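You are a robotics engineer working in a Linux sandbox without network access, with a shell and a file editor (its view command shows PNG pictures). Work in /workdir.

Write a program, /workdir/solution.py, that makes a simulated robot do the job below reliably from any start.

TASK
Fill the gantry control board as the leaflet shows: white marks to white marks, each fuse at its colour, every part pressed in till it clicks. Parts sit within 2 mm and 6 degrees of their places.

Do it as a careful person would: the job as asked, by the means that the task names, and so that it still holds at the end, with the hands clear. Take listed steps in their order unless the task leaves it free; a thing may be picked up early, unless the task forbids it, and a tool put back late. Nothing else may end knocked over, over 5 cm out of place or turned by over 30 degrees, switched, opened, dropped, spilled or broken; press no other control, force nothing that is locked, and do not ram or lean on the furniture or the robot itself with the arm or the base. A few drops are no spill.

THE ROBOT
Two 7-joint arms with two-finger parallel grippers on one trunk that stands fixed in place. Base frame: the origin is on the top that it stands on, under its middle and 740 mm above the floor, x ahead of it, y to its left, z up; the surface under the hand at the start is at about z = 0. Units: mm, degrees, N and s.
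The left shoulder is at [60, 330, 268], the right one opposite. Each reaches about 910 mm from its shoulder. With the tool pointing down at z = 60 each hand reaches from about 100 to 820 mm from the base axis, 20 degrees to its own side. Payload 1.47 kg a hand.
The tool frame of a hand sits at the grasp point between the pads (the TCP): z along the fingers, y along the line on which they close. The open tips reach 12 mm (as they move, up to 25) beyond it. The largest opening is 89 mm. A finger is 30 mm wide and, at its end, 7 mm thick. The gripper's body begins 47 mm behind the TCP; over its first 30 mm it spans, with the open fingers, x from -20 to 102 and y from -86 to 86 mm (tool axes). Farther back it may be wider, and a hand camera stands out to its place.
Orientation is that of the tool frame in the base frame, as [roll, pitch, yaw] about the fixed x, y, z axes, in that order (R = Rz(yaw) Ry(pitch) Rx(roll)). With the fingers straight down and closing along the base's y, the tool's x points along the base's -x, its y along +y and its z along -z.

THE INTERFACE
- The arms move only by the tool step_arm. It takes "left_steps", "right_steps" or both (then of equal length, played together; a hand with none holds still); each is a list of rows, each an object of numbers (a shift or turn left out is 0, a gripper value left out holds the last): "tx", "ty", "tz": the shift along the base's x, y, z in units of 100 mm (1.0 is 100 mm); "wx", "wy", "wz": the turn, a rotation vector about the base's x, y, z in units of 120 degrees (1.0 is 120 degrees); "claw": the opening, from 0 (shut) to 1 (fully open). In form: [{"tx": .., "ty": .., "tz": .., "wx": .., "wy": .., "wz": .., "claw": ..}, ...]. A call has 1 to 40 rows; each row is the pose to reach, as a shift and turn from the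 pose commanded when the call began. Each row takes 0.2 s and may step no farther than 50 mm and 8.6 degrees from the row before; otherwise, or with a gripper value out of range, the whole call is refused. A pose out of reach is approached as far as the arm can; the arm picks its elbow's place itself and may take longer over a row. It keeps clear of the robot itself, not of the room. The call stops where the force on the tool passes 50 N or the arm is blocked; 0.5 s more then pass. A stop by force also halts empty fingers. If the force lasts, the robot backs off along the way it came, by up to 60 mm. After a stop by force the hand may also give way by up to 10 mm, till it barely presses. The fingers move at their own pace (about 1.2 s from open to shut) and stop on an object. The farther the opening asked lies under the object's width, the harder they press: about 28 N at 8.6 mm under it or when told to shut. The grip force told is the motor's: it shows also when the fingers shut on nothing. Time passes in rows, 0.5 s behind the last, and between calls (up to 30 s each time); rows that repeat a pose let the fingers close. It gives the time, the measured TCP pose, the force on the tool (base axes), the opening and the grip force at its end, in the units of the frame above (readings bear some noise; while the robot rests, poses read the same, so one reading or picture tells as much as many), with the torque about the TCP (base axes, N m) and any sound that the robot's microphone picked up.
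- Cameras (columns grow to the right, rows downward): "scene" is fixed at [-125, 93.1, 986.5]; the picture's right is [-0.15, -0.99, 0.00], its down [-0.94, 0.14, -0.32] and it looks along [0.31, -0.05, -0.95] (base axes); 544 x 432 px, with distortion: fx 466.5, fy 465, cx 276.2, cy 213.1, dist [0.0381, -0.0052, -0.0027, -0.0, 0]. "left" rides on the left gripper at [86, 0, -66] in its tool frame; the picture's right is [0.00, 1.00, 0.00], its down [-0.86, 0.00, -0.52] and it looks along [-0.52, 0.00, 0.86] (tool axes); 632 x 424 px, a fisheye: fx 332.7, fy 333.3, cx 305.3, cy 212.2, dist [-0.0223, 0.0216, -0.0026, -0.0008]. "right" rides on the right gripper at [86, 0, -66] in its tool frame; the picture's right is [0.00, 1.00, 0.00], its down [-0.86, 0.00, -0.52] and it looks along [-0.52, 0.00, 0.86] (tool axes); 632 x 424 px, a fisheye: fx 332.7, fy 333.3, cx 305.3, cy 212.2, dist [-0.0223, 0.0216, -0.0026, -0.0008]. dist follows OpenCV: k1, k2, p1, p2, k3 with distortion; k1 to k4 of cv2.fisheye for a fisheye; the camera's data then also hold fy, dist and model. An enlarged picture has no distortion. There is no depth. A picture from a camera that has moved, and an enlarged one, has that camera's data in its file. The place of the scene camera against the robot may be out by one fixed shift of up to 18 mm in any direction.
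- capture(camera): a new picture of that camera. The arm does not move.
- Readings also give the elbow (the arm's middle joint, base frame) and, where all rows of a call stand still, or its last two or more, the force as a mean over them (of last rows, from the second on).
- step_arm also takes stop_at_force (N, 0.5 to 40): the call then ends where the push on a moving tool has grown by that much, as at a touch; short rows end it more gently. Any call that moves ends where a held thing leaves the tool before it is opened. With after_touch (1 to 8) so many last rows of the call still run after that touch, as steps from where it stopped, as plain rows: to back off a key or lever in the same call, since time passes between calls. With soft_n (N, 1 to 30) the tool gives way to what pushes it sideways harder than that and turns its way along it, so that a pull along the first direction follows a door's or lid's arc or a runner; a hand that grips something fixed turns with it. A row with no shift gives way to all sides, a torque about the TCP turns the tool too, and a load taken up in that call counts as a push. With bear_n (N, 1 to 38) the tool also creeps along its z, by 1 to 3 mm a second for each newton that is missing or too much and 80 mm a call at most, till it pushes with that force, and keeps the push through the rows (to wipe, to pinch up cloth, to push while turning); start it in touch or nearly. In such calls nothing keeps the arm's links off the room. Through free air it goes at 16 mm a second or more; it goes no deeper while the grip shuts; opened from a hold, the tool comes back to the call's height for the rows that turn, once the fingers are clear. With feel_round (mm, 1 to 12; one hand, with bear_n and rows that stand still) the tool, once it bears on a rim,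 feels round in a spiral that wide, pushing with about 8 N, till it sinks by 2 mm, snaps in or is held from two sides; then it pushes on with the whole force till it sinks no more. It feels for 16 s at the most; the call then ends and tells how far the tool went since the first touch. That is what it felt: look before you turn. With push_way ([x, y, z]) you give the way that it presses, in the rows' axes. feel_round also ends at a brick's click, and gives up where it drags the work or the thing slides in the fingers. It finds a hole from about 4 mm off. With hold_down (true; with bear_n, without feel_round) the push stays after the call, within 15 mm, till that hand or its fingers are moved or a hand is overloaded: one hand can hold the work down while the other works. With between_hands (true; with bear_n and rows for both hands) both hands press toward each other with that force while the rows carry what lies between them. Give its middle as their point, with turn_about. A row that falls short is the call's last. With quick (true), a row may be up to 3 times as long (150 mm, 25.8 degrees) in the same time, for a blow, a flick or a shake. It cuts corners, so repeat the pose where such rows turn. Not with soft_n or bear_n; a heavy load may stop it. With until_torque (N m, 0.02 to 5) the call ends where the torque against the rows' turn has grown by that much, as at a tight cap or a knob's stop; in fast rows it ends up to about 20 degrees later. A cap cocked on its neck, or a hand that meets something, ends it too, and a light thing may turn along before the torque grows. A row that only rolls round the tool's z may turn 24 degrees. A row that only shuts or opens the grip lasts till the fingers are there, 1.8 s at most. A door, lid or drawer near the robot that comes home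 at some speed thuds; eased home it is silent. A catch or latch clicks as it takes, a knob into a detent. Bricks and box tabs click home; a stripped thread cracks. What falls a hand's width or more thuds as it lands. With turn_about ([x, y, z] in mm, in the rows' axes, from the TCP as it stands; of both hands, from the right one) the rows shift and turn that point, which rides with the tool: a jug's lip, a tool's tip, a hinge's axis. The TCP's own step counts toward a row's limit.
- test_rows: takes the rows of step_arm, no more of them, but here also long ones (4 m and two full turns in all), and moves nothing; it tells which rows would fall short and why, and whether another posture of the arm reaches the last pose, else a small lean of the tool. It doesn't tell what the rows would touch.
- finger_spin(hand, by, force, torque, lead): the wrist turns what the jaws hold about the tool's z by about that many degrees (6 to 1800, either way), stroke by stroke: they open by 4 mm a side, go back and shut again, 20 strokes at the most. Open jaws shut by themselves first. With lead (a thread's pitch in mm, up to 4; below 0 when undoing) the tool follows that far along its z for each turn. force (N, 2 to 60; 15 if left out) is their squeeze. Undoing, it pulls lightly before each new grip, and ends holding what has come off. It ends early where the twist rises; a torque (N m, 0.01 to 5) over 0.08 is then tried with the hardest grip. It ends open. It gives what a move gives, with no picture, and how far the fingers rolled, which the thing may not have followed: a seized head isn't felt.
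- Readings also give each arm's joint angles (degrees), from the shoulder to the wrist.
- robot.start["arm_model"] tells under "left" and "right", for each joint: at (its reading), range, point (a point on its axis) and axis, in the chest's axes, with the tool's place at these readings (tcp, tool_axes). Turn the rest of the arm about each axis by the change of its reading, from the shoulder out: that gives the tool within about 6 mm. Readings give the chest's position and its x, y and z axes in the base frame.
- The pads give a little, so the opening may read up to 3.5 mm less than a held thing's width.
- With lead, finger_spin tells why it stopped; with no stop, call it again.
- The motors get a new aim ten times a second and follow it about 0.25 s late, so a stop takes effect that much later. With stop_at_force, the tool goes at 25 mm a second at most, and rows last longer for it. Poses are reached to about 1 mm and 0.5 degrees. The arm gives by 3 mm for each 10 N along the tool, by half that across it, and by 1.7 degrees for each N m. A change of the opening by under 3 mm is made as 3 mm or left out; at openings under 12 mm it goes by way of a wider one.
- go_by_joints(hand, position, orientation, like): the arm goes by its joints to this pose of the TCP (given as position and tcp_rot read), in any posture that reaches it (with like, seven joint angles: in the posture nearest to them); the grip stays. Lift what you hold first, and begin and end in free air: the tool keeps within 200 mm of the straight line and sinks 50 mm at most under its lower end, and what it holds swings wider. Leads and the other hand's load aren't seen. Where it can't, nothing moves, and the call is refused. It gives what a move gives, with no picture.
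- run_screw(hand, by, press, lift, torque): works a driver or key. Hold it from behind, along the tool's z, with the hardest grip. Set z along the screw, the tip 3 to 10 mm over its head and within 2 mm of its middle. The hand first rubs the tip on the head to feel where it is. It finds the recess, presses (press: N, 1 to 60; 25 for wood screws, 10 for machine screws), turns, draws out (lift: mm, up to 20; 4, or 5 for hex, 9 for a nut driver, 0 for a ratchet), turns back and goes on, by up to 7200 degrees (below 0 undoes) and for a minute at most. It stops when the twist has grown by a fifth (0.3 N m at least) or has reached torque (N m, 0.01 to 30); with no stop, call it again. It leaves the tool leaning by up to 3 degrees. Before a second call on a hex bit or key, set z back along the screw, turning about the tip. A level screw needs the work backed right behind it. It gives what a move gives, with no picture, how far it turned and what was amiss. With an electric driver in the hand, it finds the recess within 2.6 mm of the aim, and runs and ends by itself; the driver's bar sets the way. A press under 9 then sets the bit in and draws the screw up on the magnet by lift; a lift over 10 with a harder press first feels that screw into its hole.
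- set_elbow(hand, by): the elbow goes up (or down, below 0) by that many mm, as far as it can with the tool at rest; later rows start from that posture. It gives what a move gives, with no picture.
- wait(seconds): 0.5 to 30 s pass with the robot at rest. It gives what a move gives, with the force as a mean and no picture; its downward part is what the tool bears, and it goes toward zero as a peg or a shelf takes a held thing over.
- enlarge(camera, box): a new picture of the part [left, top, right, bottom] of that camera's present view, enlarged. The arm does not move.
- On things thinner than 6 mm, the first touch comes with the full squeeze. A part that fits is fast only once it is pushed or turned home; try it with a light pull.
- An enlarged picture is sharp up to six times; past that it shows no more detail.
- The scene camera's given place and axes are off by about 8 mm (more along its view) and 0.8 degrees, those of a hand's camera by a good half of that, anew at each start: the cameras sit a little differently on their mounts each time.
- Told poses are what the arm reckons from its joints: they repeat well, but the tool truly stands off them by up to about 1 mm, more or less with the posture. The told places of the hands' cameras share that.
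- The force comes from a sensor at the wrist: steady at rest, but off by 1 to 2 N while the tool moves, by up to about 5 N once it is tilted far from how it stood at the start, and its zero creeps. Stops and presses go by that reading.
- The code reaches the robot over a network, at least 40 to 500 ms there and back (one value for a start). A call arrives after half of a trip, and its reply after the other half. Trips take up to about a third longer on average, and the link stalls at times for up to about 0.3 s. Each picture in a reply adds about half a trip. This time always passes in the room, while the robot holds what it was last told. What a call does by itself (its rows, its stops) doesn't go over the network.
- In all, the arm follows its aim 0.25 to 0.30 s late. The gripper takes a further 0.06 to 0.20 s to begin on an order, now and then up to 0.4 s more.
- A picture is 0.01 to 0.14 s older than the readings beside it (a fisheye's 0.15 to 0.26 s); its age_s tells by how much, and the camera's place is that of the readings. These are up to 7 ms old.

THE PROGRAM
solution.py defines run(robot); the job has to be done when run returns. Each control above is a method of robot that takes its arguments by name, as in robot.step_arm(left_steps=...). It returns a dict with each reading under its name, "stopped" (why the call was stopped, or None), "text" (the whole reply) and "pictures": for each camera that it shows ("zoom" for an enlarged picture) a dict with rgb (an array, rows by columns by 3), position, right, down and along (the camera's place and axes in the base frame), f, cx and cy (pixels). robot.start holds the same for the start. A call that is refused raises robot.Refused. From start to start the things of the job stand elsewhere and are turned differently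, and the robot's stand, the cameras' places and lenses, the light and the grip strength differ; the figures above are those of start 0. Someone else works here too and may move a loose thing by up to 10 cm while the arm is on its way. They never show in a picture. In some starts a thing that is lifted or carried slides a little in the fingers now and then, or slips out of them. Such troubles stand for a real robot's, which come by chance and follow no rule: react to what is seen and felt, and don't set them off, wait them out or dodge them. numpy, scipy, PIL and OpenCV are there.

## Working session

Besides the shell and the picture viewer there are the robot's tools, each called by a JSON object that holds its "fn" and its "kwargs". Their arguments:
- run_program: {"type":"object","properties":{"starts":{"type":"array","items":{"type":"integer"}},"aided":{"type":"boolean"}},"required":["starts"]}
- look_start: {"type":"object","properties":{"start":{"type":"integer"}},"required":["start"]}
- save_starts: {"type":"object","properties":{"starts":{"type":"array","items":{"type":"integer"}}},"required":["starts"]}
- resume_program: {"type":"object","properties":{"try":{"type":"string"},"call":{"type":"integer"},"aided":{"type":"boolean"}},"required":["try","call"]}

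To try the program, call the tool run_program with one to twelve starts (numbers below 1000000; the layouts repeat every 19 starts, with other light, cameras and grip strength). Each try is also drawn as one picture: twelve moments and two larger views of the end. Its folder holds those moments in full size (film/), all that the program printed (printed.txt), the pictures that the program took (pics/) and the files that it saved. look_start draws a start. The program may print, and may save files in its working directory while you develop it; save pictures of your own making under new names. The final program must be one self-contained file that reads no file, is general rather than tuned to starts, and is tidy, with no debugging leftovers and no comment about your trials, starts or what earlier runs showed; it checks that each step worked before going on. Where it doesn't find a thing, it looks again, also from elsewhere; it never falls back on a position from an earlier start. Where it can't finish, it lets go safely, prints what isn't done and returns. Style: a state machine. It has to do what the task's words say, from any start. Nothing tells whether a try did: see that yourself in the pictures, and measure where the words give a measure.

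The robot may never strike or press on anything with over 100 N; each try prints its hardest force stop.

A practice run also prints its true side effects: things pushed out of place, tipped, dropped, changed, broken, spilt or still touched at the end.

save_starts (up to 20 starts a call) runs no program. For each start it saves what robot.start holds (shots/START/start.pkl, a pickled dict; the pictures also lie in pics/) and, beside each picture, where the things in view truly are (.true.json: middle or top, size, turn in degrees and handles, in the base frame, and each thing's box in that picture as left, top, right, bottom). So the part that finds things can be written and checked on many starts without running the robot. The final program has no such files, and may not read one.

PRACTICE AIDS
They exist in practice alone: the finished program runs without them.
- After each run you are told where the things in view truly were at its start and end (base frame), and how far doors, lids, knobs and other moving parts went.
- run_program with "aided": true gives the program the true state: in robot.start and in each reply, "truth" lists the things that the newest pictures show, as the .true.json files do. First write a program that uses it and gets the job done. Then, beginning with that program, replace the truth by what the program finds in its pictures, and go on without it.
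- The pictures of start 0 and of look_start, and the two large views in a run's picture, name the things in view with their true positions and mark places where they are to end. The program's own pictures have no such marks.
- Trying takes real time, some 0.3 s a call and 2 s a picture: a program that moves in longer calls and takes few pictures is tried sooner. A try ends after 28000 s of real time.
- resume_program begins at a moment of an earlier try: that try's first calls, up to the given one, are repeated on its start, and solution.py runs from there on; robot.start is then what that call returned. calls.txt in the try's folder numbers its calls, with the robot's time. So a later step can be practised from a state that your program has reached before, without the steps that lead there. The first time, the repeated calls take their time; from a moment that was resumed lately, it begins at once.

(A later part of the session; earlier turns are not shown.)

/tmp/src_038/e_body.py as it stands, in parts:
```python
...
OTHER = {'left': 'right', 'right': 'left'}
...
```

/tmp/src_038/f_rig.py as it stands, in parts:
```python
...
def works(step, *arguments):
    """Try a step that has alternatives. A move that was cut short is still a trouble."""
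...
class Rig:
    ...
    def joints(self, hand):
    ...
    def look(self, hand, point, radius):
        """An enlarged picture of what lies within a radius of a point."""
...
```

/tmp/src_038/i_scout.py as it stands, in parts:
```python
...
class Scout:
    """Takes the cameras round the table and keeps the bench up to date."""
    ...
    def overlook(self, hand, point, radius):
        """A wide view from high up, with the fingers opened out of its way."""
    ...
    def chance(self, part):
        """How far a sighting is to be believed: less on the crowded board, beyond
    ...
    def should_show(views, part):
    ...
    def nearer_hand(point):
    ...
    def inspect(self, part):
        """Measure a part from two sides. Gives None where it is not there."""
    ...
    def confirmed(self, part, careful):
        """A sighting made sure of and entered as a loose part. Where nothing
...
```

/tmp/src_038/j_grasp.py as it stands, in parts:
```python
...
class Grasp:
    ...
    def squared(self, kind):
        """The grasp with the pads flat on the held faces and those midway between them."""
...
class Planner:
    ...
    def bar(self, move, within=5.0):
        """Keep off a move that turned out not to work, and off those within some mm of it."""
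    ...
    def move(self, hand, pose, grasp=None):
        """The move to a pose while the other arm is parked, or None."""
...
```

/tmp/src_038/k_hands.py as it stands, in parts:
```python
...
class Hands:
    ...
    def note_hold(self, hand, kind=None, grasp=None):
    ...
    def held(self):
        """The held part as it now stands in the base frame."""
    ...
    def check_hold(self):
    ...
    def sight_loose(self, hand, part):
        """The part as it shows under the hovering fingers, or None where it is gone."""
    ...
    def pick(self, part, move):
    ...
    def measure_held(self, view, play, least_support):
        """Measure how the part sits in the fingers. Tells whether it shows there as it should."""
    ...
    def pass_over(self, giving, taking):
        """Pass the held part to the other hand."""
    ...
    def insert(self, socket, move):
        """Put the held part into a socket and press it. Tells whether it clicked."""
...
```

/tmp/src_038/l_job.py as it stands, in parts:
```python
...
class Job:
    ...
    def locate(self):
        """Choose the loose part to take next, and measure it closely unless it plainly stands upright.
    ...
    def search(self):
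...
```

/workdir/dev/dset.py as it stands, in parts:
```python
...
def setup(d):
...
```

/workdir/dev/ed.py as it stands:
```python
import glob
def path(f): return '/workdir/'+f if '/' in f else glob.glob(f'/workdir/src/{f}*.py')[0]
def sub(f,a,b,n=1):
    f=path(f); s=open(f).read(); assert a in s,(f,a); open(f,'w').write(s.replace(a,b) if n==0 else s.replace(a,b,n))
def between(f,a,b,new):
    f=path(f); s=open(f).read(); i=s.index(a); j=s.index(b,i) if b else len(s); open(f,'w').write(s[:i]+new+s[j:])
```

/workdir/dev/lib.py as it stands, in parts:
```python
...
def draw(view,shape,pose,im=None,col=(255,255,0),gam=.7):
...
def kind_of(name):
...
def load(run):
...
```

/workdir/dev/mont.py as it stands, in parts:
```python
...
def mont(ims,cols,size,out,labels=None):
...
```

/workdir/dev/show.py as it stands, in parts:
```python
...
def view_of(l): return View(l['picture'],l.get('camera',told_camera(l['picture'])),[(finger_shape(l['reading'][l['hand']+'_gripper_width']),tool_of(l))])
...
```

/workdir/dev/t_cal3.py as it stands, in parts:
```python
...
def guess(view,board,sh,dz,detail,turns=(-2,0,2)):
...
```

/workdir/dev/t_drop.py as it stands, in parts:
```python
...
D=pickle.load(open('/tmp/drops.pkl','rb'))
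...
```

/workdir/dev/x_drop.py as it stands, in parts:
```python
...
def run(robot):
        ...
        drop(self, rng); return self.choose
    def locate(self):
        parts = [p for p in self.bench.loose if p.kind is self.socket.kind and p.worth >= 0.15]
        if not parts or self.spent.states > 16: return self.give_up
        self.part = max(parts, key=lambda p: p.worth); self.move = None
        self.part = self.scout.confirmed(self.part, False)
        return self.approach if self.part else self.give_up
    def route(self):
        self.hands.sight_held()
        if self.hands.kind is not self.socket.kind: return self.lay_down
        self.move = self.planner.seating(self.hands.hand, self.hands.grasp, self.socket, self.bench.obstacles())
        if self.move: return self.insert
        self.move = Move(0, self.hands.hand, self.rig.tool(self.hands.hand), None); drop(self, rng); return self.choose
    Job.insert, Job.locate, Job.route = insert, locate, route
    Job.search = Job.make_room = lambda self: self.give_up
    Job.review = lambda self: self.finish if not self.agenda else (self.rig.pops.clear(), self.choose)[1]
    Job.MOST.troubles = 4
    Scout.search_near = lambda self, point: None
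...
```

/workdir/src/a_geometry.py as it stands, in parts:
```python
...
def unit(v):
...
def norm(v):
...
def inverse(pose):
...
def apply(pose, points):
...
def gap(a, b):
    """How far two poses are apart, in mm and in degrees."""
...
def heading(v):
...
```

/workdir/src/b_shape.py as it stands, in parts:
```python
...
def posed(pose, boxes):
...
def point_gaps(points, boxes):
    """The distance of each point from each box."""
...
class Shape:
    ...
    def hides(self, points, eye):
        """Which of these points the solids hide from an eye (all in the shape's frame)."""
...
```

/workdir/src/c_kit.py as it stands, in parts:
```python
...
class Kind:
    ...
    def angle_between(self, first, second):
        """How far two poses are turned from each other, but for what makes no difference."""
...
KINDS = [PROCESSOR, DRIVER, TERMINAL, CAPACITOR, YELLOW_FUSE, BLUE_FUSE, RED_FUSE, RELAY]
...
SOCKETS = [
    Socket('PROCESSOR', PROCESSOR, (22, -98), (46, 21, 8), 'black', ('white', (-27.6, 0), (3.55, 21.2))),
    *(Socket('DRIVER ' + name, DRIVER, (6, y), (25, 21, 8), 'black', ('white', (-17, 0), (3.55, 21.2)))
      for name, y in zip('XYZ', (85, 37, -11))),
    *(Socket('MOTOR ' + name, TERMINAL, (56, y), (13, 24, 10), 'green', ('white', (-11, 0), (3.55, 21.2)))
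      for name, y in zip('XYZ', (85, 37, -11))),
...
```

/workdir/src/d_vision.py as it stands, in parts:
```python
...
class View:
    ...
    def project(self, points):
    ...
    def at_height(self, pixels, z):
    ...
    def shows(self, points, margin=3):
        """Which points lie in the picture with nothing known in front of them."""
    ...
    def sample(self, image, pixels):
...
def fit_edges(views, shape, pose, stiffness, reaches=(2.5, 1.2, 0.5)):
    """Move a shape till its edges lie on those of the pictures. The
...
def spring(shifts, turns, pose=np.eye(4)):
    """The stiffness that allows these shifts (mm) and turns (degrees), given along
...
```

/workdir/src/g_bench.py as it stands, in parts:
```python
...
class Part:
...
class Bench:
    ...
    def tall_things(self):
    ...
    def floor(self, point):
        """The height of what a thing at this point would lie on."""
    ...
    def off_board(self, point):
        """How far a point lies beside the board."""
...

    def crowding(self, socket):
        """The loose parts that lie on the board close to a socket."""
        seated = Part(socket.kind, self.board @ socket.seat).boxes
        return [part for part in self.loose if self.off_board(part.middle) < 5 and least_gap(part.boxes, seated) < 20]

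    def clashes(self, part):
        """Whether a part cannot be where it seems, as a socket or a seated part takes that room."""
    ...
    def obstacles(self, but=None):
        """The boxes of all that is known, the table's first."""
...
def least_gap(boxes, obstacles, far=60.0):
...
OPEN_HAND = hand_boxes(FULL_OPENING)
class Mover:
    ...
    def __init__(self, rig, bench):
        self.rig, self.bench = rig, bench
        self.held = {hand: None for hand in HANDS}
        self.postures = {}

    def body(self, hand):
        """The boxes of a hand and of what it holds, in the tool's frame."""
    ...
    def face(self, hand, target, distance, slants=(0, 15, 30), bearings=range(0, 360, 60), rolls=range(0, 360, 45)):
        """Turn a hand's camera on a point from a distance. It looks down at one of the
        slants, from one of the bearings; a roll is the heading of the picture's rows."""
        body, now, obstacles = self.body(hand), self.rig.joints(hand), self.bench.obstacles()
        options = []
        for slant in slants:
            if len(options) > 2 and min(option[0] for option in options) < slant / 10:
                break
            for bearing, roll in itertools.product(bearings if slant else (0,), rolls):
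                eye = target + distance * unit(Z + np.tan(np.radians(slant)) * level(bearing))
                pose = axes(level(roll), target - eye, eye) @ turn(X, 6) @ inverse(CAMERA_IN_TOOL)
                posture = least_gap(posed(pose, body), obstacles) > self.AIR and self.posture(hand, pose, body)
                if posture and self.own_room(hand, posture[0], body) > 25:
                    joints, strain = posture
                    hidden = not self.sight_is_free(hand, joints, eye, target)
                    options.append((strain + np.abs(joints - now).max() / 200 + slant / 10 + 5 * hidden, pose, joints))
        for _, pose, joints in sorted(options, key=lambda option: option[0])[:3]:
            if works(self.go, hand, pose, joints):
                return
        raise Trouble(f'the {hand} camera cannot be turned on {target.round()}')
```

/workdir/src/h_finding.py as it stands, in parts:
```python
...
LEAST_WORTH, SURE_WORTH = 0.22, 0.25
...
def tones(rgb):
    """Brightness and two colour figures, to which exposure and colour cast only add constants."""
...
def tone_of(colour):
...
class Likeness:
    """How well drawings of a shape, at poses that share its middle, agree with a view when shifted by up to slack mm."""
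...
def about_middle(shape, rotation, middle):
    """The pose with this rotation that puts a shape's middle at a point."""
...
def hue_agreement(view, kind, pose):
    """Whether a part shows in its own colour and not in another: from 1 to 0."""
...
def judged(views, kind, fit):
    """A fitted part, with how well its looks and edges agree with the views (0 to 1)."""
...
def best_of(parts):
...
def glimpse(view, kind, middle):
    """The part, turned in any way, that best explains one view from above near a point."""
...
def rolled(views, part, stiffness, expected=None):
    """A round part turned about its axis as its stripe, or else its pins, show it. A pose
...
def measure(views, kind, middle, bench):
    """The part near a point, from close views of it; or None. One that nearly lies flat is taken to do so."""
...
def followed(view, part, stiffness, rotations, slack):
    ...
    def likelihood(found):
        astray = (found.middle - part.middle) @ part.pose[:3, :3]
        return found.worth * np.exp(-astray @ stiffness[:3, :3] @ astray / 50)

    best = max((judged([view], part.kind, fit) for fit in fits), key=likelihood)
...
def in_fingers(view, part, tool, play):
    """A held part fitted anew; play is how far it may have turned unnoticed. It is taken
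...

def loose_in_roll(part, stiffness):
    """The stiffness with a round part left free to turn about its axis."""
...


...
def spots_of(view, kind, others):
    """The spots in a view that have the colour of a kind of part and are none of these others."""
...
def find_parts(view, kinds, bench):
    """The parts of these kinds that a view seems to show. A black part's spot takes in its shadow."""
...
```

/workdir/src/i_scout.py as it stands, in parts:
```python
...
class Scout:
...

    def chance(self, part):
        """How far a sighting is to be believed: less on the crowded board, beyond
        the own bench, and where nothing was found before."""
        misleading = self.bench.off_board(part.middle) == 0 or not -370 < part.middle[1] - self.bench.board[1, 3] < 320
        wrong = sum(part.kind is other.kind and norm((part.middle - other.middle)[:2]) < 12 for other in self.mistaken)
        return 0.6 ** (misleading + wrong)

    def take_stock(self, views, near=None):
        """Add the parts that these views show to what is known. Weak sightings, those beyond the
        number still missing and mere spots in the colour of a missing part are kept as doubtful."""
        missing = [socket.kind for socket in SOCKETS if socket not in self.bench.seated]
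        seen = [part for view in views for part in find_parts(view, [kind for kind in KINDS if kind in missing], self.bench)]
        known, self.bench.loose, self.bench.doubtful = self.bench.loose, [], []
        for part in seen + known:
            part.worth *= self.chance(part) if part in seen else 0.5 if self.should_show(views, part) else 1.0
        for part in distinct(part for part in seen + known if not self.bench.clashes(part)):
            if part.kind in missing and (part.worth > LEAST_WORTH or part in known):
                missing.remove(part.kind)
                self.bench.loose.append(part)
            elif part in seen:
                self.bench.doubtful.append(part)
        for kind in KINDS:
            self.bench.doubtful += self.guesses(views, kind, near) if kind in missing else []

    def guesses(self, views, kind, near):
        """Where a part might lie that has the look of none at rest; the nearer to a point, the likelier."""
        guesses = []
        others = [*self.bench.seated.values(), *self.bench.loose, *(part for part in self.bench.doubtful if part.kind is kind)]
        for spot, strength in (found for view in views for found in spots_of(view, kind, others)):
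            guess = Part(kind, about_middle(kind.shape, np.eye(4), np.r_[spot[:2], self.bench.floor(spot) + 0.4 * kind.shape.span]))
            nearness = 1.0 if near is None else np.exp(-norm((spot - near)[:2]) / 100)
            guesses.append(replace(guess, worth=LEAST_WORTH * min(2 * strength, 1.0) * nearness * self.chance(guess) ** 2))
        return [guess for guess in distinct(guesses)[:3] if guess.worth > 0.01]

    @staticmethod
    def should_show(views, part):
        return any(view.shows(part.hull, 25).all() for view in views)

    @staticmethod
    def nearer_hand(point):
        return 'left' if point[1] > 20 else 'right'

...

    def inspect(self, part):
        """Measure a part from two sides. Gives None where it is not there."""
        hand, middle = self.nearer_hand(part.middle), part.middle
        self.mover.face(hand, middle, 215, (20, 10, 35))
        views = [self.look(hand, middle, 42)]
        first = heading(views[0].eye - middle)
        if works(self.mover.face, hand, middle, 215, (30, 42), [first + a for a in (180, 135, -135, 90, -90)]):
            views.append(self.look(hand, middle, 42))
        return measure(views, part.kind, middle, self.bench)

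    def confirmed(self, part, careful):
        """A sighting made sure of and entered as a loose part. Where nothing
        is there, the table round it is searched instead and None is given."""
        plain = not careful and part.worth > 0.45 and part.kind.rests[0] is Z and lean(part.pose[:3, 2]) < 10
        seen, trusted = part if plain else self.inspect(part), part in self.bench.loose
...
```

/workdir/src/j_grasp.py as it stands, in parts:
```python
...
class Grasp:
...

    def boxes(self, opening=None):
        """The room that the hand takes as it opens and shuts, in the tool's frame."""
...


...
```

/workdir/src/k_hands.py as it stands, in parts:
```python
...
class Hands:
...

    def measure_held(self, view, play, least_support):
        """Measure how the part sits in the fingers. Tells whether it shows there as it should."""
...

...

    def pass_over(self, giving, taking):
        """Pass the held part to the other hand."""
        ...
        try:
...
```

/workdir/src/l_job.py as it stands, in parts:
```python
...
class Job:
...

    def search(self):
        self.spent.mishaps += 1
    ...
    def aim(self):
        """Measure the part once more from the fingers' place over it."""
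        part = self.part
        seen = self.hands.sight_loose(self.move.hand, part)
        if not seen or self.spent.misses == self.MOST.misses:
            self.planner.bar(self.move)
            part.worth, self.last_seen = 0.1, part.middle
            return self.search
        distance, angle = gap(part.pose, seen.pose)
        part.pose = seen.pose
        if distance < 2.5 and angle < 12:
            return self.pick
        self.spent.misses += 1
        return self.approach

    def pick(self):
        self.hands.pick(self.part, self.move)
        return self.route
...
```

```bash
cd /workdir/dev; export OMP_NUM_THREADS=1 OPENBLAS_NUM_THREADS=1; cat > t_twin.py <<'E'
"""worth of the best twin against that of the logged pose, in held and aim views"""
import os; os.environ['OMP_NUM_THREADS']=os.environ['OPENBLAS_NUM_THREADS']='1'
from show import *
cv2.setNumThreads(1)
def one(run):
    L=load(run); out=[]
    for i,l in enumerate(L):
        if not l.get('fits') or l['tag'][0] not in('route','insert','aim'): continue
        if l['tag'][0]=='insert' and L[i-1]['tag'][0]=='insert': continue
        n,p0,p1,w=l['fits'][-1]; v=view_of(l); kind=kind_of(n)
        def f(pose):
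            p=judged([v],kind,fit_edges([v],kind.shape,pose,spring(1,1),(1.6,.9,.5)))
            return rolled([v],p,loose_in_roll(p,spring(1,1))) if kind.round else p
        a=f(p1); b=best_of(f(p1@t) for t in kind.twins)
        out.append((n.split()[-1],l['tag'][0],run,i,round(float(a.worth),2),round(float(b.worth),2),round(float(a.support),2),round(float(b.support),2)))
    return out
if __name__=='__main__':
    import multiprocessing as mp,collections
    runs=[os.path.basename(r) for p in sys.argv[1:] for r in sorted(glob.glob(f'/workdir/runs/{p}*'))]
    R=[o for r in mp.Pool(2).map(one,runs,1) for o in r]; pickle.dump(R,open('/tmp/T.pkl','wb')); G=collections.defaultdict(list)
    for o in R: G[o[:2]].append(o)
    for k,v in sorted(G.items()):
        r=np.array([(o[5]+.02)/(o[4]+.02) for o in v]); print(k,len(v),np.percentile(r,[10,50,75,90]).round(2),[v[j][2:] for j in np.argsort(-r)[:4] if r[j]>1.0])
E
timeout 570 python t_twin.py 037 031
```

```text
('block', 'aim') 219 [0.37 0.47 0.48 0.49] []
('block', 'insert') 71 [0.1  0.16 0.27 0.38] []
('block', 'route') 219 [0.22 0.26 0.28 0.41] []
('capacitor', 'aim') 26 [0.61 0.65 0.69 0.76] [('037_start74', 69, 0.34, 0.55, 0.69, 0.84)]
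('capacitor', 'insert') 23 [0.39 0.42 0.44 0.48] [('037_start74', 77, 0.28, 0.31, 0.8, 0.79)]
('capacitor', 'route') 52 [0.39 0.54 0.58 0.66] [('037_start74', 70, 0.16, 0.42, 0.66, 0.92), ('037_start74', 72, 0.18, 0.38, 0.65, 0.91), ('037_start74', 74, 0.19, 0.39, 0.61, 0.89), ('037_start74', 76, 0.29, 0.45, 0.75, 0.87)]
('driver', 'aim') 203 [0.53 0.56 0.7  0.73] [('037_start62', 48, 0.0, 0.58, 0.74, 0.89), ('037_start62', 46, 0.0, 0.57, 0.73, 0.89), ('031_start65', 44, 0.0, 0.48, 0.79, 0.8), ('031_start45', 34, 0.0, 0.01, 0.09, 0.08)]
('driver', 'insert') 72 [0.59 0.79 0.98 1.  ] [('031_start42', 39, 0.47, 0.51, 0.83, 0.84), ('031_start65', 46, 0.35, 0.38, 0.78, 0.75), ('031_start43', 48, 0.43, 0.46, 0.85, 0.85), ('031_start44', 41, 0.45, 0.47, 0.79, 0.79)]
('driver', 'route') 192 [0.44 0.48 0.7  0.97] [('031_start65', 45, 0.0, 0.11, 0.76, 0.41), ('031_start43', 47, 0.45, 0.47, 0.85, 0.86)]
('fuse', 'aim') 117 [0.45 0.59 0.64 0.77] [('031_start44', 85, 0.01, 0.02, 0.03, 0.12), ('037_start68', 103, 0.68, 0.7, 0.86, 0.92)]
('fuse', 'insert') 69 [0.17 0.29 0.36 0.47] []
('fuse', 'route') 169 [0.22 0.39 0.52 0.73] [('037_start68', 104, 0.09, 0.29, 0.39, 0.83), ('031_start65', 89, 0.5, 0.58, 0.92, 1.0), ('031_start44', 106, 0.89, 0.94, 0.95, 0.99), ('037_start67', 28, 0.69, 0.71, 0.94, 1.0)]
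('processor', 'aim') 71 [0.67 0.69 0.69 0.76] []
('processor', 'insert') 24 [0.49 0.56 0.58 0.65] []
('processor', 'route') 68 [0.46 0.51 0.54 0.71] []
('relay', 'aim') 51 [0.51 0.58 0.61 0.65] [('037_start70', 132, 0.24, 0.51, 0.5, 0.74)]
('relay', 'insert') 45 [0.41 0.46 0.54 0.59] []
('relay', 'route') 49 [0.41 0.47 0.52 0.57] []
```

```bash
cd /workdir/dev; export OMP_NUM_THREADS=1 OPENBLAS_NUM_THREADS=1; cat > /tmp/q.py <<'E'
import sys; sys.path.insert(0,'/workdir/dev')
from show import *
ims=[];lab=[]
for run,I in (('031_start65',(44,45,46)),('037_start62',(46,47)),('037_start57',(96,)),('037_start68',(76,104))):
    L=load(run)
    for i in I:
        l=L[i]; v=view_of(l); n,p0,p1,w=l['fits'][-1]; kind=kind_of(n); shape=kind.shape
        im=draw(v,shape,p1); eye=apply(inverse(p1),v.eye)
        own=(shape.dot_colours==kind.colours[0])&((unit(eye-shape.dots)*shape.dot_normals).sum(1)>0.25)
        P=apply(p1,shape.dots[own&~shape.hides(shape.dots,eye)]); P=P[v.shows(P)]
        for u in v.project(P): cv2.circle(im,tuple(np.round(u).astype(int).tolist()),4,(255,0,0),-1)
        ims.append(im); lab.append(f'{run[-2:]} {i} h{hue_agreement(v,kind,p1):.1f} L{Likeness(v,shape,[p1],.1,22).scores.max():.2f}')
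mont(ims,4,400,'/workdir/viz/a.png',lab)
E
python /tmp/q.py
```

```text
(no output)
```

View /workdir/viz/a.png

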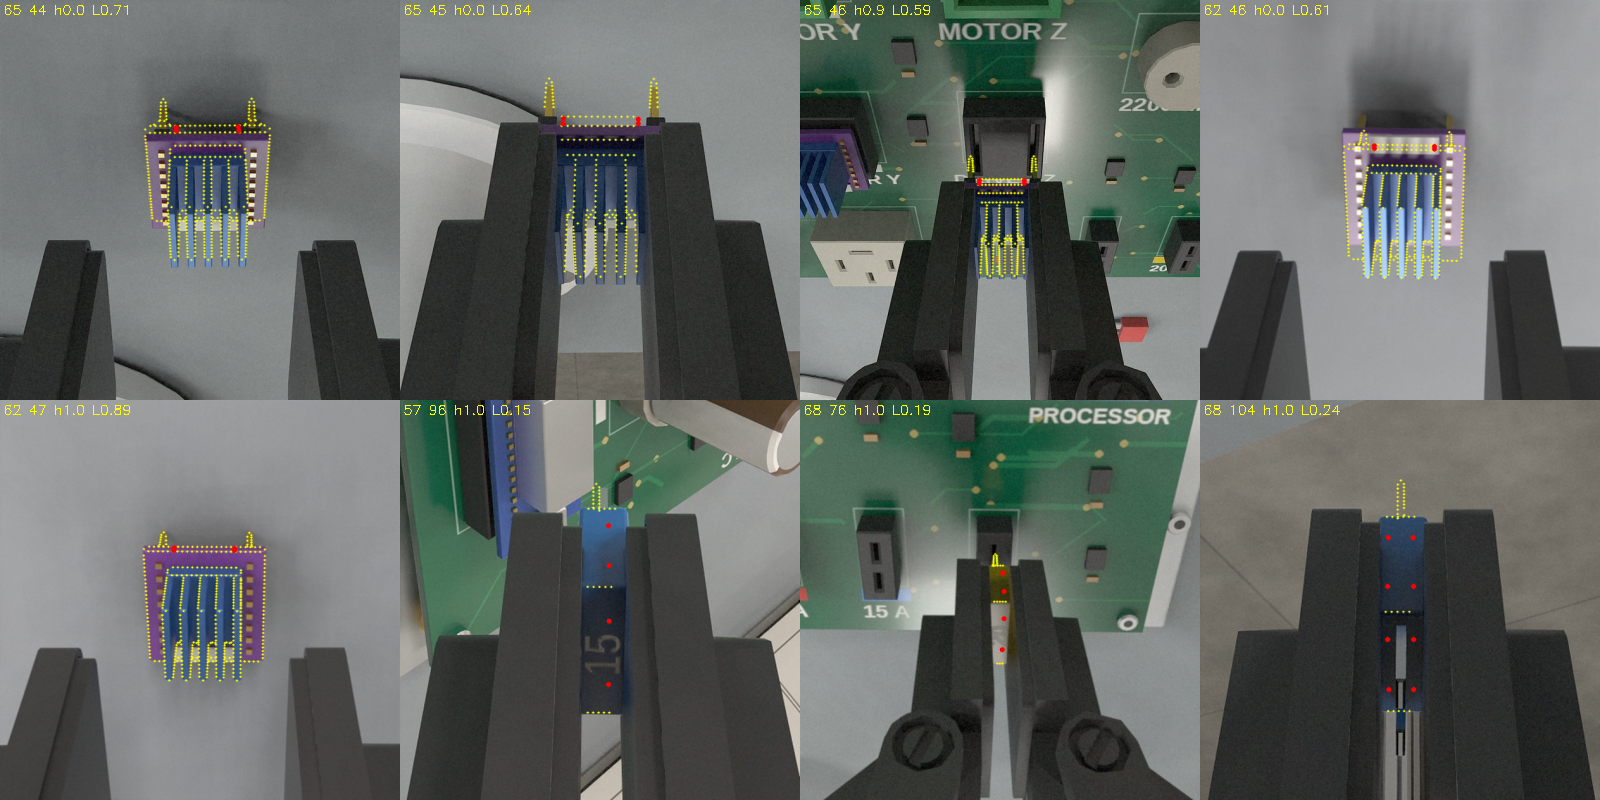

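```bash
cd /workdir/dev; export OMP_NUM_THREADS=1 OPENBLAS_NUM_THREADS=1; python - <<'E'
from ed import *
between('h',"def hue_agreement(","def judged(",'''def hue_agreement(view, kind, pose):
    """Whether a part shows in its own colours and not in others: from 1 to 0."""
    shape, eye = kind.shape, apply(inverse(pose), view.eye)
    facing = (unit(eye - shape.dots) * shape.dot_normals).sum(1) > 0.25
    points = apply(pose, shape.dots)
    own = np.isin(shape.dot_colours, kind.colours) & facing & ~shape.hides(shape.dots, eye) & view.shows(points)
    if own.sum() < 3 or 'black' in kind.colours:
        return 1.0
    seen = tones(view.sample(view.smooth, view.project(points[own])[None])[0]) - view.table
    wanted = np.array([tone_of(colour) for colour in shape.dot_colours[own]])
    return float(np.clip((np.quantile((unit(seen[:, 1:]) * unit(wanted[:, 1:])).sum(1), 0.6) - 0.5) / 0.3, 0, 1))


''')
E
timeout 570 python t_twin.py 037 031_start65 031_start42; python t_drop.py 'range(0,120,3)' 'measure(V[1:4],kind,guess,b)'
```

```text
('block', 'aim') 173 [0.45 0.47 0.48 0.49] []
('block', 'insert') 43 [0.11 0.17 0.35 0.4 ] []
('block', 'route') 181 [0.24 0.26 0.28 0.41] []
('capacitor', 'aim') 16 [0.61 0.65 0.68 0.76] [('037_start74', 69, 0.34, 0.55, 0.69, 0.84)]
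('capacitor', 'insert') 14 [0.38 0.42 0.43 0.47] [('037_start74', 77, 0.28, 0.31, 0.8, 0.79)]
('capacitor', 'route') 32 [0.39 0.56 0.59 1.44] [('037_start74', 70, 0.16, 0.42, 0.66, 0.92), ('037_start74', 72, 0.18, 0.38, 0.65, 0.91), ('037_start74', 74, 0.19, 0.39, 0.61, 0.89), ('037_start74', 76, 0.29, 0.45, 0.75, 0.87)]
('driver', 'aim') 171 [0.68 0.69 0.7  0.73] [('037_start62', 46, 0.45, 0.57, 0.73, 0.89), ('037_start62', 48, 0.46, 0.58, 0.74, 0.89)]
('driver', 'insert') 42 [0.68 0.87 0.98 1.  ] [('031_start42', 39, 0.47, 0.51, 0.83, 0.84), ('037_start60', 43, 0.44, 0.45, 0.77, 0.77), ('037_start58', 34, 0.47, 0.48, 0.83, 0.83)]
('driver', 'route') 162 [0.68 0.71 0.73 0.96] []
('fuse', 'aim') 70 [0.47 0.59 0.66 0.72] [('037_start68', 103, 0.68, 0.7, 0.86, 0.92)]
('fuse', 'insert') 43 [0.16 0.26 0.36 0.46] []
('fuse', 'route') 106 [0.22 0.38 0.52 0.66] [('037_start68', 104, 0.09, 0.29, 0.39, 0.83), ('037_start67', 28, 0.69, 0.71, 0.94, 1.0)]
('processor', 'aim') 58 [0.67 0.69 0.69 0.74] []
('processor', 'insert') 14 [0.5  0.55 0.58 0.64] []
('processor', 'route') 55 [0.46 0.51 0.53 0.61] []
('relay', 'aim') 31 [0.51 0.57 0.61 0.65] [('037_start70', 132, 0.24, 0.51, 0.5, 0.74)]
('relay', 'insert') 27 [0.42 0.48 0.55 0.59] []
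('relay', 'route') 30 [0.41 0.48 0.54 0.59] []
39 processor tilt 180 z 22.0 WRONG (array([  1.3,   0.3, 179.7]), np.float64(0.48), np.float64(0.68))
93 processor tilt 119 z 10.0 WRONG (array([  1.6,   1.1, 179.2]), np.float64(0.5), np.float64(0.66))
right/wrong/none [38, 2, 0] time 3.3175445814249995
```

```bash
cd /workdir/dev; export OMP_NUM_THREADS=1 OPENBLAS_NUM_THREADS=1; python - <<'E'
from ed import *
# followed: prefer the expected way round
sub('h',"""        return found.worth * np.exp(-astray @ stiffness[:3, :3] @ astray / 50)
""","""        turned = part.kind.angle_between(found.pose, part.pose) > 25
        return found.worth * np.exp(-astray @ stiffness[:3, :3] @ astray / 50) * (0.88 if turned else 1.0)
""")
sub('h',"def loose_in_roll(",'''def righted(view, part):
    """A twin of a fitted part if the view plainly shows it that way round, else the part itself."""
    def fitted(pose):
        stiffness = loose_in_roll(part, spring(1, 1))
        found = judged([view], part.kind, fit_edges([view], part.kind.shape, pose, stiffness, (1.6, 0.9, 0.5)))
        return rolled([view], found, stiffness) if part.kind.round else found

    twin = best_of(fitted(part.pose @ twin) for twin in part.kind.twins)
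    return twin if twin.worth > 1.2 * part.worth + 0.05 and twin.support > max(part.support, 0.6) else part


def loose_in_roll(''')
# scout
between('i',"    def chance(","    @staticmethod\n    def should_show",'''    def chance(self, part):
        """How far a sighting is to be believed: less on the crowded board, beyond the
        own bench and where nothing was found before, and not at all among others' things."""
        misleading = self.bench.off_board(part.middle) == 0 or not -370 < part.middle[1] - self.bench.board[1, 3] < 320
        wrong = sum(part.kind is other.kind and norm((part.middle - other.middle)[:2]) < 12 for other in self.mistaken)
        return 0.6 ** (misleading + wrong) * (point_gaps(part.middle[None], self.bench.tall_things()).min() > 0)

    def take_stock(self, views, near=None):
        """Add the parts that these views show to what is known. Weak sightings
        and those beyond the number still missing are kept as doubtful."""
        known = self.bench.loose
        seen = [part for view in views for part in find_parts(view, self.bench.missing(), self.bench)]
        for part in seen + known:
            part.worth *= self.chance(part) if part in seen else 0.5 if self.should_show(views, part) else 1.0
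        self.sort_out(seen, known)
        sure = [part for part in self.bench.loose if part.worth > 0.33 or part in known and not self.should_show(views, part)]
        for kind in self.bench.missing(sure):
            seen += self.glimpses(views, kind, sure, near)
        self.sort_out(seen, known)

    def sort_out(self, seen, known):
        self.bench.loose, self.bench.doubtful = [], []
        for part in distinct(part for part in seen + known if not self.bench.clashes(part)):
            if part.kind in self.bench.missing(self.bench.loose) and (part.worth > LEAST_WORTH or part in known):
                self.bench.loose.append(part)
            elif part in seen and part.worth > 0.08:
                self.bench.doubtful.append(part)

    def glimpses(self, views, kind, sure, near):
        """What may be a part that lies in an unusual way, at the spots
        of its colour; the nearer to a point, the likelier."""
        spots = []
        for view in views:
            for spot, strength in spots_of(view, kind, [*self.bench.seated.values(), *sure]):
                middle = view.at_height(view.project(spot), self.bench.floor(spot) + 0.4 * kind.shape.span)
                nearness = 1.0 if near is None else np.exp(-norm((spot - near)[:2]) / 600)
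                spots.append((min(0.7 + strength, 1.1) * nearness, view, Part(kind, about_middle(kind.shape, np.eye(4), middle))))
        spots.sort(key=lambda spot: -spot[0] * self.chance(spot[2]))
        found = [(weight, glimpse(view, kind, guess.middle)) for weight, view, guess in spots[:10]]
        return [replace(part, worth=weight * part.worth * self.chance(part)) for weight, part in found]

''')
between('i',"    def inspect(","    def confirmed(",'''    def inspect(self, part):
        """Measure a part from three sides. Gives None where it is not there."""
        middle, views = part.middle, []
        nearer = self.nearer_hand(middle)
        hand = next((hand for hand in (nearer, OTHER[nearer]) if works(self.mover.face, hand, middle, 215, (28, 15, 40))), None)
        if hand is None:
            return None
        views.append(self.overlook(hand, middle, 48))
        for side in heading(views[0].eye - middle) + np.array([120, 240]):
            if works(self.mover.face, hand, middle, 215, (30, 42, 18), side + np.array([0, -30, 30])):
                views.append(self.overlook(hand, middle, 48))
        return measure(views, part.kind, middle, self.bench)

''')
sub('g','''    def crowding(self''','''    def missing(self, found=()):
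        """The kinds of which more are needed than are seated or among these parts."""
        have = [part.kind for part in (*self.seated.values(), *found)]
        return [kind for kind in KINDS if have.count(kind) < sum(socket.kind is kind for socket in SOCKETS)]

    def crowding(self''')
between('g',"        body, now, obstacles = self.body(hand), self.rig.joints(hand)","        options = []",'''        body, now, obstacles = OPEN_HAND, self.rig.joints(hand), self.bench.obstacles()
''')
sub('g',"""                posture = least_gap(posed(pose, body), obstacles) > self.AIR and self.posture(hand, pose, body)
""","""                tried = any(norm((pose - other)[:3, 3]) < 50 for other in self.stopped_short_of)
                posture = not tried and least_gap(posed(pose, body), obstacles) > self.AIR and self.posture(hand, pose, body)
""")
sub('g',"""            if works(self.go, hand, pose, joints):
                return
""","""            try:
                if works(self.go, hand, pose, joints):
                    return
            except Stopped:
                self.stopped_short_of.append(pose)
                raise
""")
sub('g',"        self.postures = {}\n","        self.postures, self.stopped_short_of = {}, []\n")
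# grasp / hands
sub('j','''    def boxes(self, opening=None):''','''    def shifted_to(self, kind, tool):
        """The grasp with the tool at another pose on the part, which may be on other faces."""
        alike = [hold for hold in kind.holds if abs(hold.width - self.hold.width) < 2]
        hold = self.hold if kind.round else max(alike, key=lambda hold: abs(tool[hold.axis, 1]))
        return replace(self, hold=hold, tool=tool, face=self.face if kind.round else hold.points)

    def boxes(self, opening=None):''')
between('k',"    def measure_held(","    def pass_over(",'''    def measure_held(self, view, play, least_support, doubting=False):
        """Measure how the part sits in the fingers, and if doubting, which way
        round it is. Tells whether it shows there as it should."""
        self.check_hold()
        self.grasp = self.grasp.squared(self.kind)
        tool = self.rig.tool(self.hand)
        seen = in_fingers(view, self.held(), tool, play)
        seen = righted(view, seen) if doubting else seen
        if seen.support > least_support:
            self.note_hold(self.hand, self.kind, self.grasp.shifted_to(self.kind, inverse(seen.pose) @ tool))
        return seen.support > least_support

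    def sight_held(self):
        view = self.scout.look(self.hand, self.held().middle, self.kind.shape.span + 8)
        return self.measure_held(view, 0.6, 0.45, True)

''')
# job
between('l',"    def locate(self):","    def search(self):",'''    def locate(self):
        """Choose the loose part to take next, and measure it closely unless it plainly stands upright. What lies
        close to the socket goes first, as it could not be got at later; what was lost is looked for till it is found."""
        kind, self.move = self.socket.kind, None
        loose, doubtful = ([part for part in parts if part.kind is kind] for parts in (self.bench.loose, self.bench.doubtful))
        lost = self.spent.mishaps and not self.spent.tours and kind in self.bench.missing(loose)
        parts = (self.spent.mishaps < self.MOST.mishaps and self.bench.crowding(self.socket)
                 or not lost and loose or doubtful)
        if not parts or self.spent.misses >= self.MOST.misses:
            return self.survey
        self.part = max(parts, key=lambda part: (part.kind is not kind, part.worth))
        self.part = self.scout.confirmed(self.part, self.spent.mishaps > 0)
        self.spent.misses = 0 if self.part else self.spent.misses + 1
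        return self.approach if self.part else self.locate

''')
between('l',"        part = self.part\n        seen = self.hands.sight_loose","    def pick(self):",'''        part = self.part
        seen = self.hands.sight_loose(self.move.hand, part)
        if seen:
            distance, angle = gap(part.pose, seen.pose)
            part.pose = seen.pose
            if distance < 2.5 and angle < 12:
                return self.pick
            self.spent.misses += 1
            if self.spent.misses < self.MOST.misses:
                return self.approach
        self.planner.bar(self.move)
        part.worth, self.last_seen, self.spent.misses = 0.1, part.middle, 0
        return self.search

''')
E
grep -n "def find_parts" -A6 ../src/h_finding.py; cat t_plan.py t_nudge.py | head -70
```

```text
452:def find_parts(view, kinds, bench):
453-    """The parts of these kinds that a view seems to show. A black part's spot takes in its shadow."""
454-    parts = [part_at_rest(view, kind, view.project(spot), bench, (0.7 if 'black' in kind.colours else 0.45) * kind.shape.span)
455-             for kind in kinds for spot, _ in spots_of(view, kind, bench.seated.values())[:18]]
456-    return [part for part in parts if part and part.worth > LEAST_WORTH]
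457-
458-
from lib import *
def fake(s):
    class R: start=pickle.load(open(f'/workdir/shots/{s}/start.pkl','rb'))
    return Rig(R)
def desc(g): return f'hold{g.hold.axis} w{g.hold.width} open{g.opening-g.hold.width:.0f} z{g.tool[:3,2]} x{g.tool[:3,0]} tip{apply(g.tool,(0,0,tip_reach(g.hold.width)))} A{g.contact():.0f} c{g.cost:.1f}'
if __name__=='__main__':
  for run in sys.argv[1:]:
    s=int(run.split('start')[1]); b=pickle.load(open(f'/workdir/runs/{run}/bench.pkl','rb'))
    rig=fake(s); bench=Bench(board=b['board'],leaflet=b['leaflet'],holder=b['holder']); mover=Mover(rig,bench); P=Planner(mover)
    for n,p,w in b['loose']:
        r=[x for x in b['res'] if x[0]==n and np.allclose(x[1],p) and x[3]]
        k=kind_of(n); p=r[0][3][0] if r else p
        low=apply(p,k.shape.hull)[:,2].min()
        if low<5: p=moved(p,-low*Z)
        bench.loose.append(Part(k,p,w))
    for so in SOCKETS:
        part=next((p for p in bench.loose if p.kind is so.kind),None)
        if not part: continue
        t=time.time(); m=P.picking(part,so)
        print(so.name,part.middle.round(),f'{time.time()-t:.1f}s',m and (m.hand,round(m.cost,1),desc(m.grasp)))
        bench.loose.remove(part); ob=bench.obstacles()
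        if m and not P.seating(m.hand,m.grasp,so,ob):
            T=P.takings(m.hand,m.grasp,so,ob); t=time.time()
            if T:
                me=P.meeting(m.hand,m.grasp,T[0]); print('    take',desc(T[0])); print('    meet',f'{time.time()-t:.1f}s',me and [(x.hand,x.pose[:3,3].round(),x.pose[:3,2],x.pose[:3,0],round(x.cost,1)) for x in me])
            else:
                d=P.setting_down(m.hand,part.kind,m.grasp); print('    down',f'{time.time()-t:.1f}s',d and (d.pose[:3,3],d.pose[:3,2],d.cost))
        bench.seated[so]=Part(so.kind,bench.board@so.seat)
import t_kin
from lib import *
rng=np.random.default_rng(int(sys.argv[1]))
stats=[]
for trial in range(int(sys.argv[2])):
    n=int(rng.integers(19)); r=t_kin.Fake(n); job=r.job=Job(r); b=job.bench
    b.board,b.leaflet,b.holder,parts=t_kin.true_bench(n)
    k=int(rng.integers(5,13)); so=SOCKETS[k]; kind=so.kind
    b.seated={s:Part(s.kind,b.board@s.seat) for s in SOCKETS[:k]}
    for _ in range(500):
        up=kind.rests[rng.integers(len(kind.rests))]
        if kind.round: up=level(rng.uniform(0,360))
        xy=apply(b.board,(rng.uniform(-70,70),rng.uniform(-110,110),0))
        p=about_middle(kind.shape,turn(Z,rng.uniform(0,360))@tipped(up),xy)
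        f=BOARD_TOP if b.off_board(xy)==0 else 0
        part=Part(kind,moved(p,(f+.3-apply(p,kind.shape.hull)[:,2].min())*Z))
        if least_gap(part.boxes,b.obstacles())>0: break
    b.loose=[part]; line=f'{n:2} {so.name:9} {kind.name:14} at {apply(inverse(b.board),part.middle).round()} up {part.pose[2,:3].round(1)}'
    for count in range(5):
        t=time.time(); m=job.planner.picking(part,so)
        if m and count==0: line+=' easy'; break
        if m: line+=f' -> pick cost {m.cost:.1f} ({time.time()-t:.0f}s)'; break
        t=time.time(); q=job.planner.nudging(part)
        if not q: line+=' NO NUDGE'; break
        q=(q[0],q[0].way); line+=f' nudge {q[1][:2].round()} o{q[0].opening:.0f} ({time.time()-t:.1f}s)'
        part.pose=moved(part.pose,q[1]*(1-1.2/norm(q[1])))
        part.pose=moved(part.pose,(b.floor(part.middle)+.3-part.hull[:,2].min())*Z) if b.off_board(part.middle)>5 else part.pose
    else: line+=' STUCK'
    print(line,flush=True)
```

```bash
cd /workdir/dev; export OMP_NUM_THREADS=1 OPENBLAS_NUM_THREADS=1; cat > t_wide2.py <<'E'
"""take_stock on the wide view after a drop"""
from t_drop import *
class Stub: pass
def one(i):
    d=D[i]; b,kind,W,V=setup(d); c=np.array(d['truth']['centre']); t0=time.process_time()
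    for p in b.loose:
        if p.worth<0:
            e=min((e for e in D[:i] if e['run']==d['run'] and e['kind']==p.kind.name),key=lambda e:norm(np.array(e['truth']['centre'])-p.middle)); p.pose=e['pose']; p.worth=.55
    old=list(b.loose); m=Stub(); m.rig=None; m.bench=b; sc=Scout(m); sc.take_stock([W],d['last'])
    near=lambda p:p.kind is kind and norm((p.middle-c)[:2])<12
    lost=[(p.kind.name,p.middle.round(),round(p.worth,2)) for p in old if not any(q.kind is p.kind and norm((q.middle-p.middle)[:2])<12 for q in b.loose)]
    false=[(p.kind.name,p.middle.round(),round(p.worth,2)) for p in b.loose if not near(p) and not any(q.kind is p.kind and norm((q.middle-p.middle)[:2])<12 for q in old)]
    Dd=sorted([p for p in b.doubtful if p.kind is kind],key=lambda p:-p.worth); hit=[p for p in b.loose if near(p)]
    return i,hit and (round(hit[0].worth,2),round(norm(hit[0].middle-c),1)),[(near(p),round(float(p.worth),2)) for p in Dd[:4]],lost,false,time.process_time()-t0
if __name__=='__main__':
    import multiprocessing as mp
    R=mp.Pool(2).map(one,list(eval(sys.argv[1])),1)
    for r in R:
        if not r[1] or r[3] or r[4]: print(r[0],D[r[0]]['kind'],'far',round(norm((np.array(D[r[0]]['truth']['centre'])-D[r[0]]['last'])[:2])),*r[1:5])
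    print(sum(bool(r[1]) for r in R),len(R),np.percentile([r[1][1] for r in R if r[1]],[50,90,100]),np.mean([r[-1] for r in R]))
E
timeout 575 python t_wide2.py 'range(120)' 2>&1 | sed 's/np.float64//g; s/array//g'
```

```text
9 relay far 90 [] [(False, 0.09), (False, 0.09), (True, 0.08)] [] []
12 driver far 167 [] [] [] []
13 terminal block far 198 [] [(False, 0.16)] [] []
14 terminal block far 60 [] [(True, 0.21), (False, 0.12)] [] []
18 relay far 33 ((0.65), 1.0) [] [('blue fuse', ([293., -19.,   3.]), 0.1)] [('blue fuse', ([196., -18.,   3.]), (0.71))]
19 relay far 3 [] [(True, 0.21), (False, 0.1)] [] []
23 terminal block far 65 ((0.46), 2.1) [] [('driver', ([433., 133.,  10.]), 0.28)] [('driver', ([457., 134.,   9.]), (0.26))]
24 terminal block far 65 ((0.3), 2.4) [] [('terminal block', ([424., 141.,   6.]), 0.28)] []
25 capacitor far 138 ((0.49), 2.0) [(False, 0.15)] [('terminal block', ([424., 141.,   6.]), 0.55)] []
26 yellow fuse far 10 ((0.37), 1.4) [] [('terminal block', ([424., 141.,   6.]), 0.55)] []
27 blue fuse far 105 ((0.64), 1.2) [(False, 0.16)] [('terminal block', ([424., 141.,   6.]), 0.55)] []
28 relay far 46 [] [(False, 0.1)] [('terminal block', ([424., 141.,   6.]), 0.55)] []
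30 driver far 27 ((0.46), 1.2) [] [('driver', ([183.,  56.,  11.]), 0.05)] [('driver', ([112.,  81.,  11.]), (0.48))]
31 terminal block far 16 ((0.3), 2.9) [] [('driver', ([183.,  56.,  11.]), 0.05)] [('driver', ([112.,  82.,  11.]), (0.5))]
32 terminal block far 28 ((0.34), 1.6) [] [('driver', ([183.,  56.,  11.]), 0.05)] [('driver', ([112.,  82.,  11.]), (0.51))]
37 red fuse far 13 ((0.42), 0.7) [] [('driver', ([183.,  56.,  11.]), 0.05)] [('driver', ([112.,  81.,  11.]), (0.45))]
38 relay far 70 ((0.5), 2.0) [(False, 0.1), (False, 0.08)] [('capacitor', ([423., 105.,   9.]), 0.28)] [('capacitor', ([460.,  41.,   9.]), (0.49))]
39 processor far 58 [] [(True, 0.21)] [] []
45 yellow fuse far 51 ((0.35), 2.1) [(False, 0.17)] [('capacitor', ([439., -81.,   9.]), 0.1)] [('capacitor', ([428., -19.,   9.]), (0.42))]
46 blue fuse far 8 ((0.31), 2.5) [(False, 0.14)] [('capacitor', ([439., -81.,   9.]), 0.1)] [('capacitor', ([431., -23.,   9.]), (0.42))]
47 red fuse far 134 ((0.46), 2.4) [] [('capacitor', ([439., -81.,   9.]), 0.1)] [('capacitor', ([296., -88.,   9.]), (0.25))]
48 relay far 55 [] [(True, 0.17)] [('capacitor', ([439., -81.,   9.]), 0.1)] [('capacitor', ([431., -23.,   9.]), (0.42))]
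50 driver far 120 ((0.35), 4.0) [] [] [('processor', ([113., -19.,   9.]), (0.53))]
51 terminal block far 110 ((0.42), 3.3) [] [] [('processor', ([113., -18.,   9.]), (0.5))]
53 terminal block far 84 ((0.54), 3.8) [(False, 0.13)] [] [('processor', ([113., -18.,   9.]), (0.51))]
54 capacitor far 33 ((0.48), 0.6) [] [('yellow fuse', ([ 435., -154.,    3.]), (0.26))] [('yellow fuse', ([ 427., -139.,    3.]), (0.63))]
56 blue fuse far 72 ((0.33), 2.5) [(False, 0.19)] [] [('processor', ([113., -17.,   9.]), (0.45))]
59 relay far 143 ((0.34), 5.0) [] [('terminal block', ([ 210., -118.,   11.]), 0.28)] [('terminal block', ([ 192., -114.,    6.]), (0.53)), ('processor', ([113., -18.,   9.]), (0.4))]
74 terminal block far 47 [] [] [] [('terminal block', ([487.,  12.,   6.]), (0.45))]
76 capacitor far 291 [] [(False, 0.09)] [] []
81 relay far 112 ((0.55), 3.7) [(False, 0.11), (False, 0.09), (False, 0.09)] [('blue fuse', ([273., -11.,  22.]), 0.28)] [('blue fuse', ([244.,  29.,   3.]), (0.53))]
92 relay far 20 ((0.26), 5.3) [(False, 0.08)] [('capacitor', ([254.,  12.,  21.]), 0.28)] [('capacitor', ([222.,  15.,  24.]), (0.28))]
104 driver far 101 ((0.45), 1.0) [] [('processor', ([481.,  37.,  10.]), 0.05)] [('processor', ([469., 104.,   9.]), (0.56))]
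107 yellow fuse far 52 ((0.41), 2.2) [] [] [('terminal block', ([460.,   2.,   7.]), (0.54))]
108 blue fuse far 36 ((0.3), 2.7) [(False, 0.13)] [('processor', ([481.,  37.,  10.]), 0.1)] [('processor', ([468., 105.,   9.]), (0.44))]
109 red fuse far 61 ((0.45), 4.0) [] [('processor', ([481.,  37.,  10.]), 0.05)] [('processor', ([469., 103.,   9.]), (0.49)), ('terminal block', ([462.,   2.,   6.]), (0.43))]
110 120 [ 2.05  5.35 10.3 ] 8.762824169341668
```

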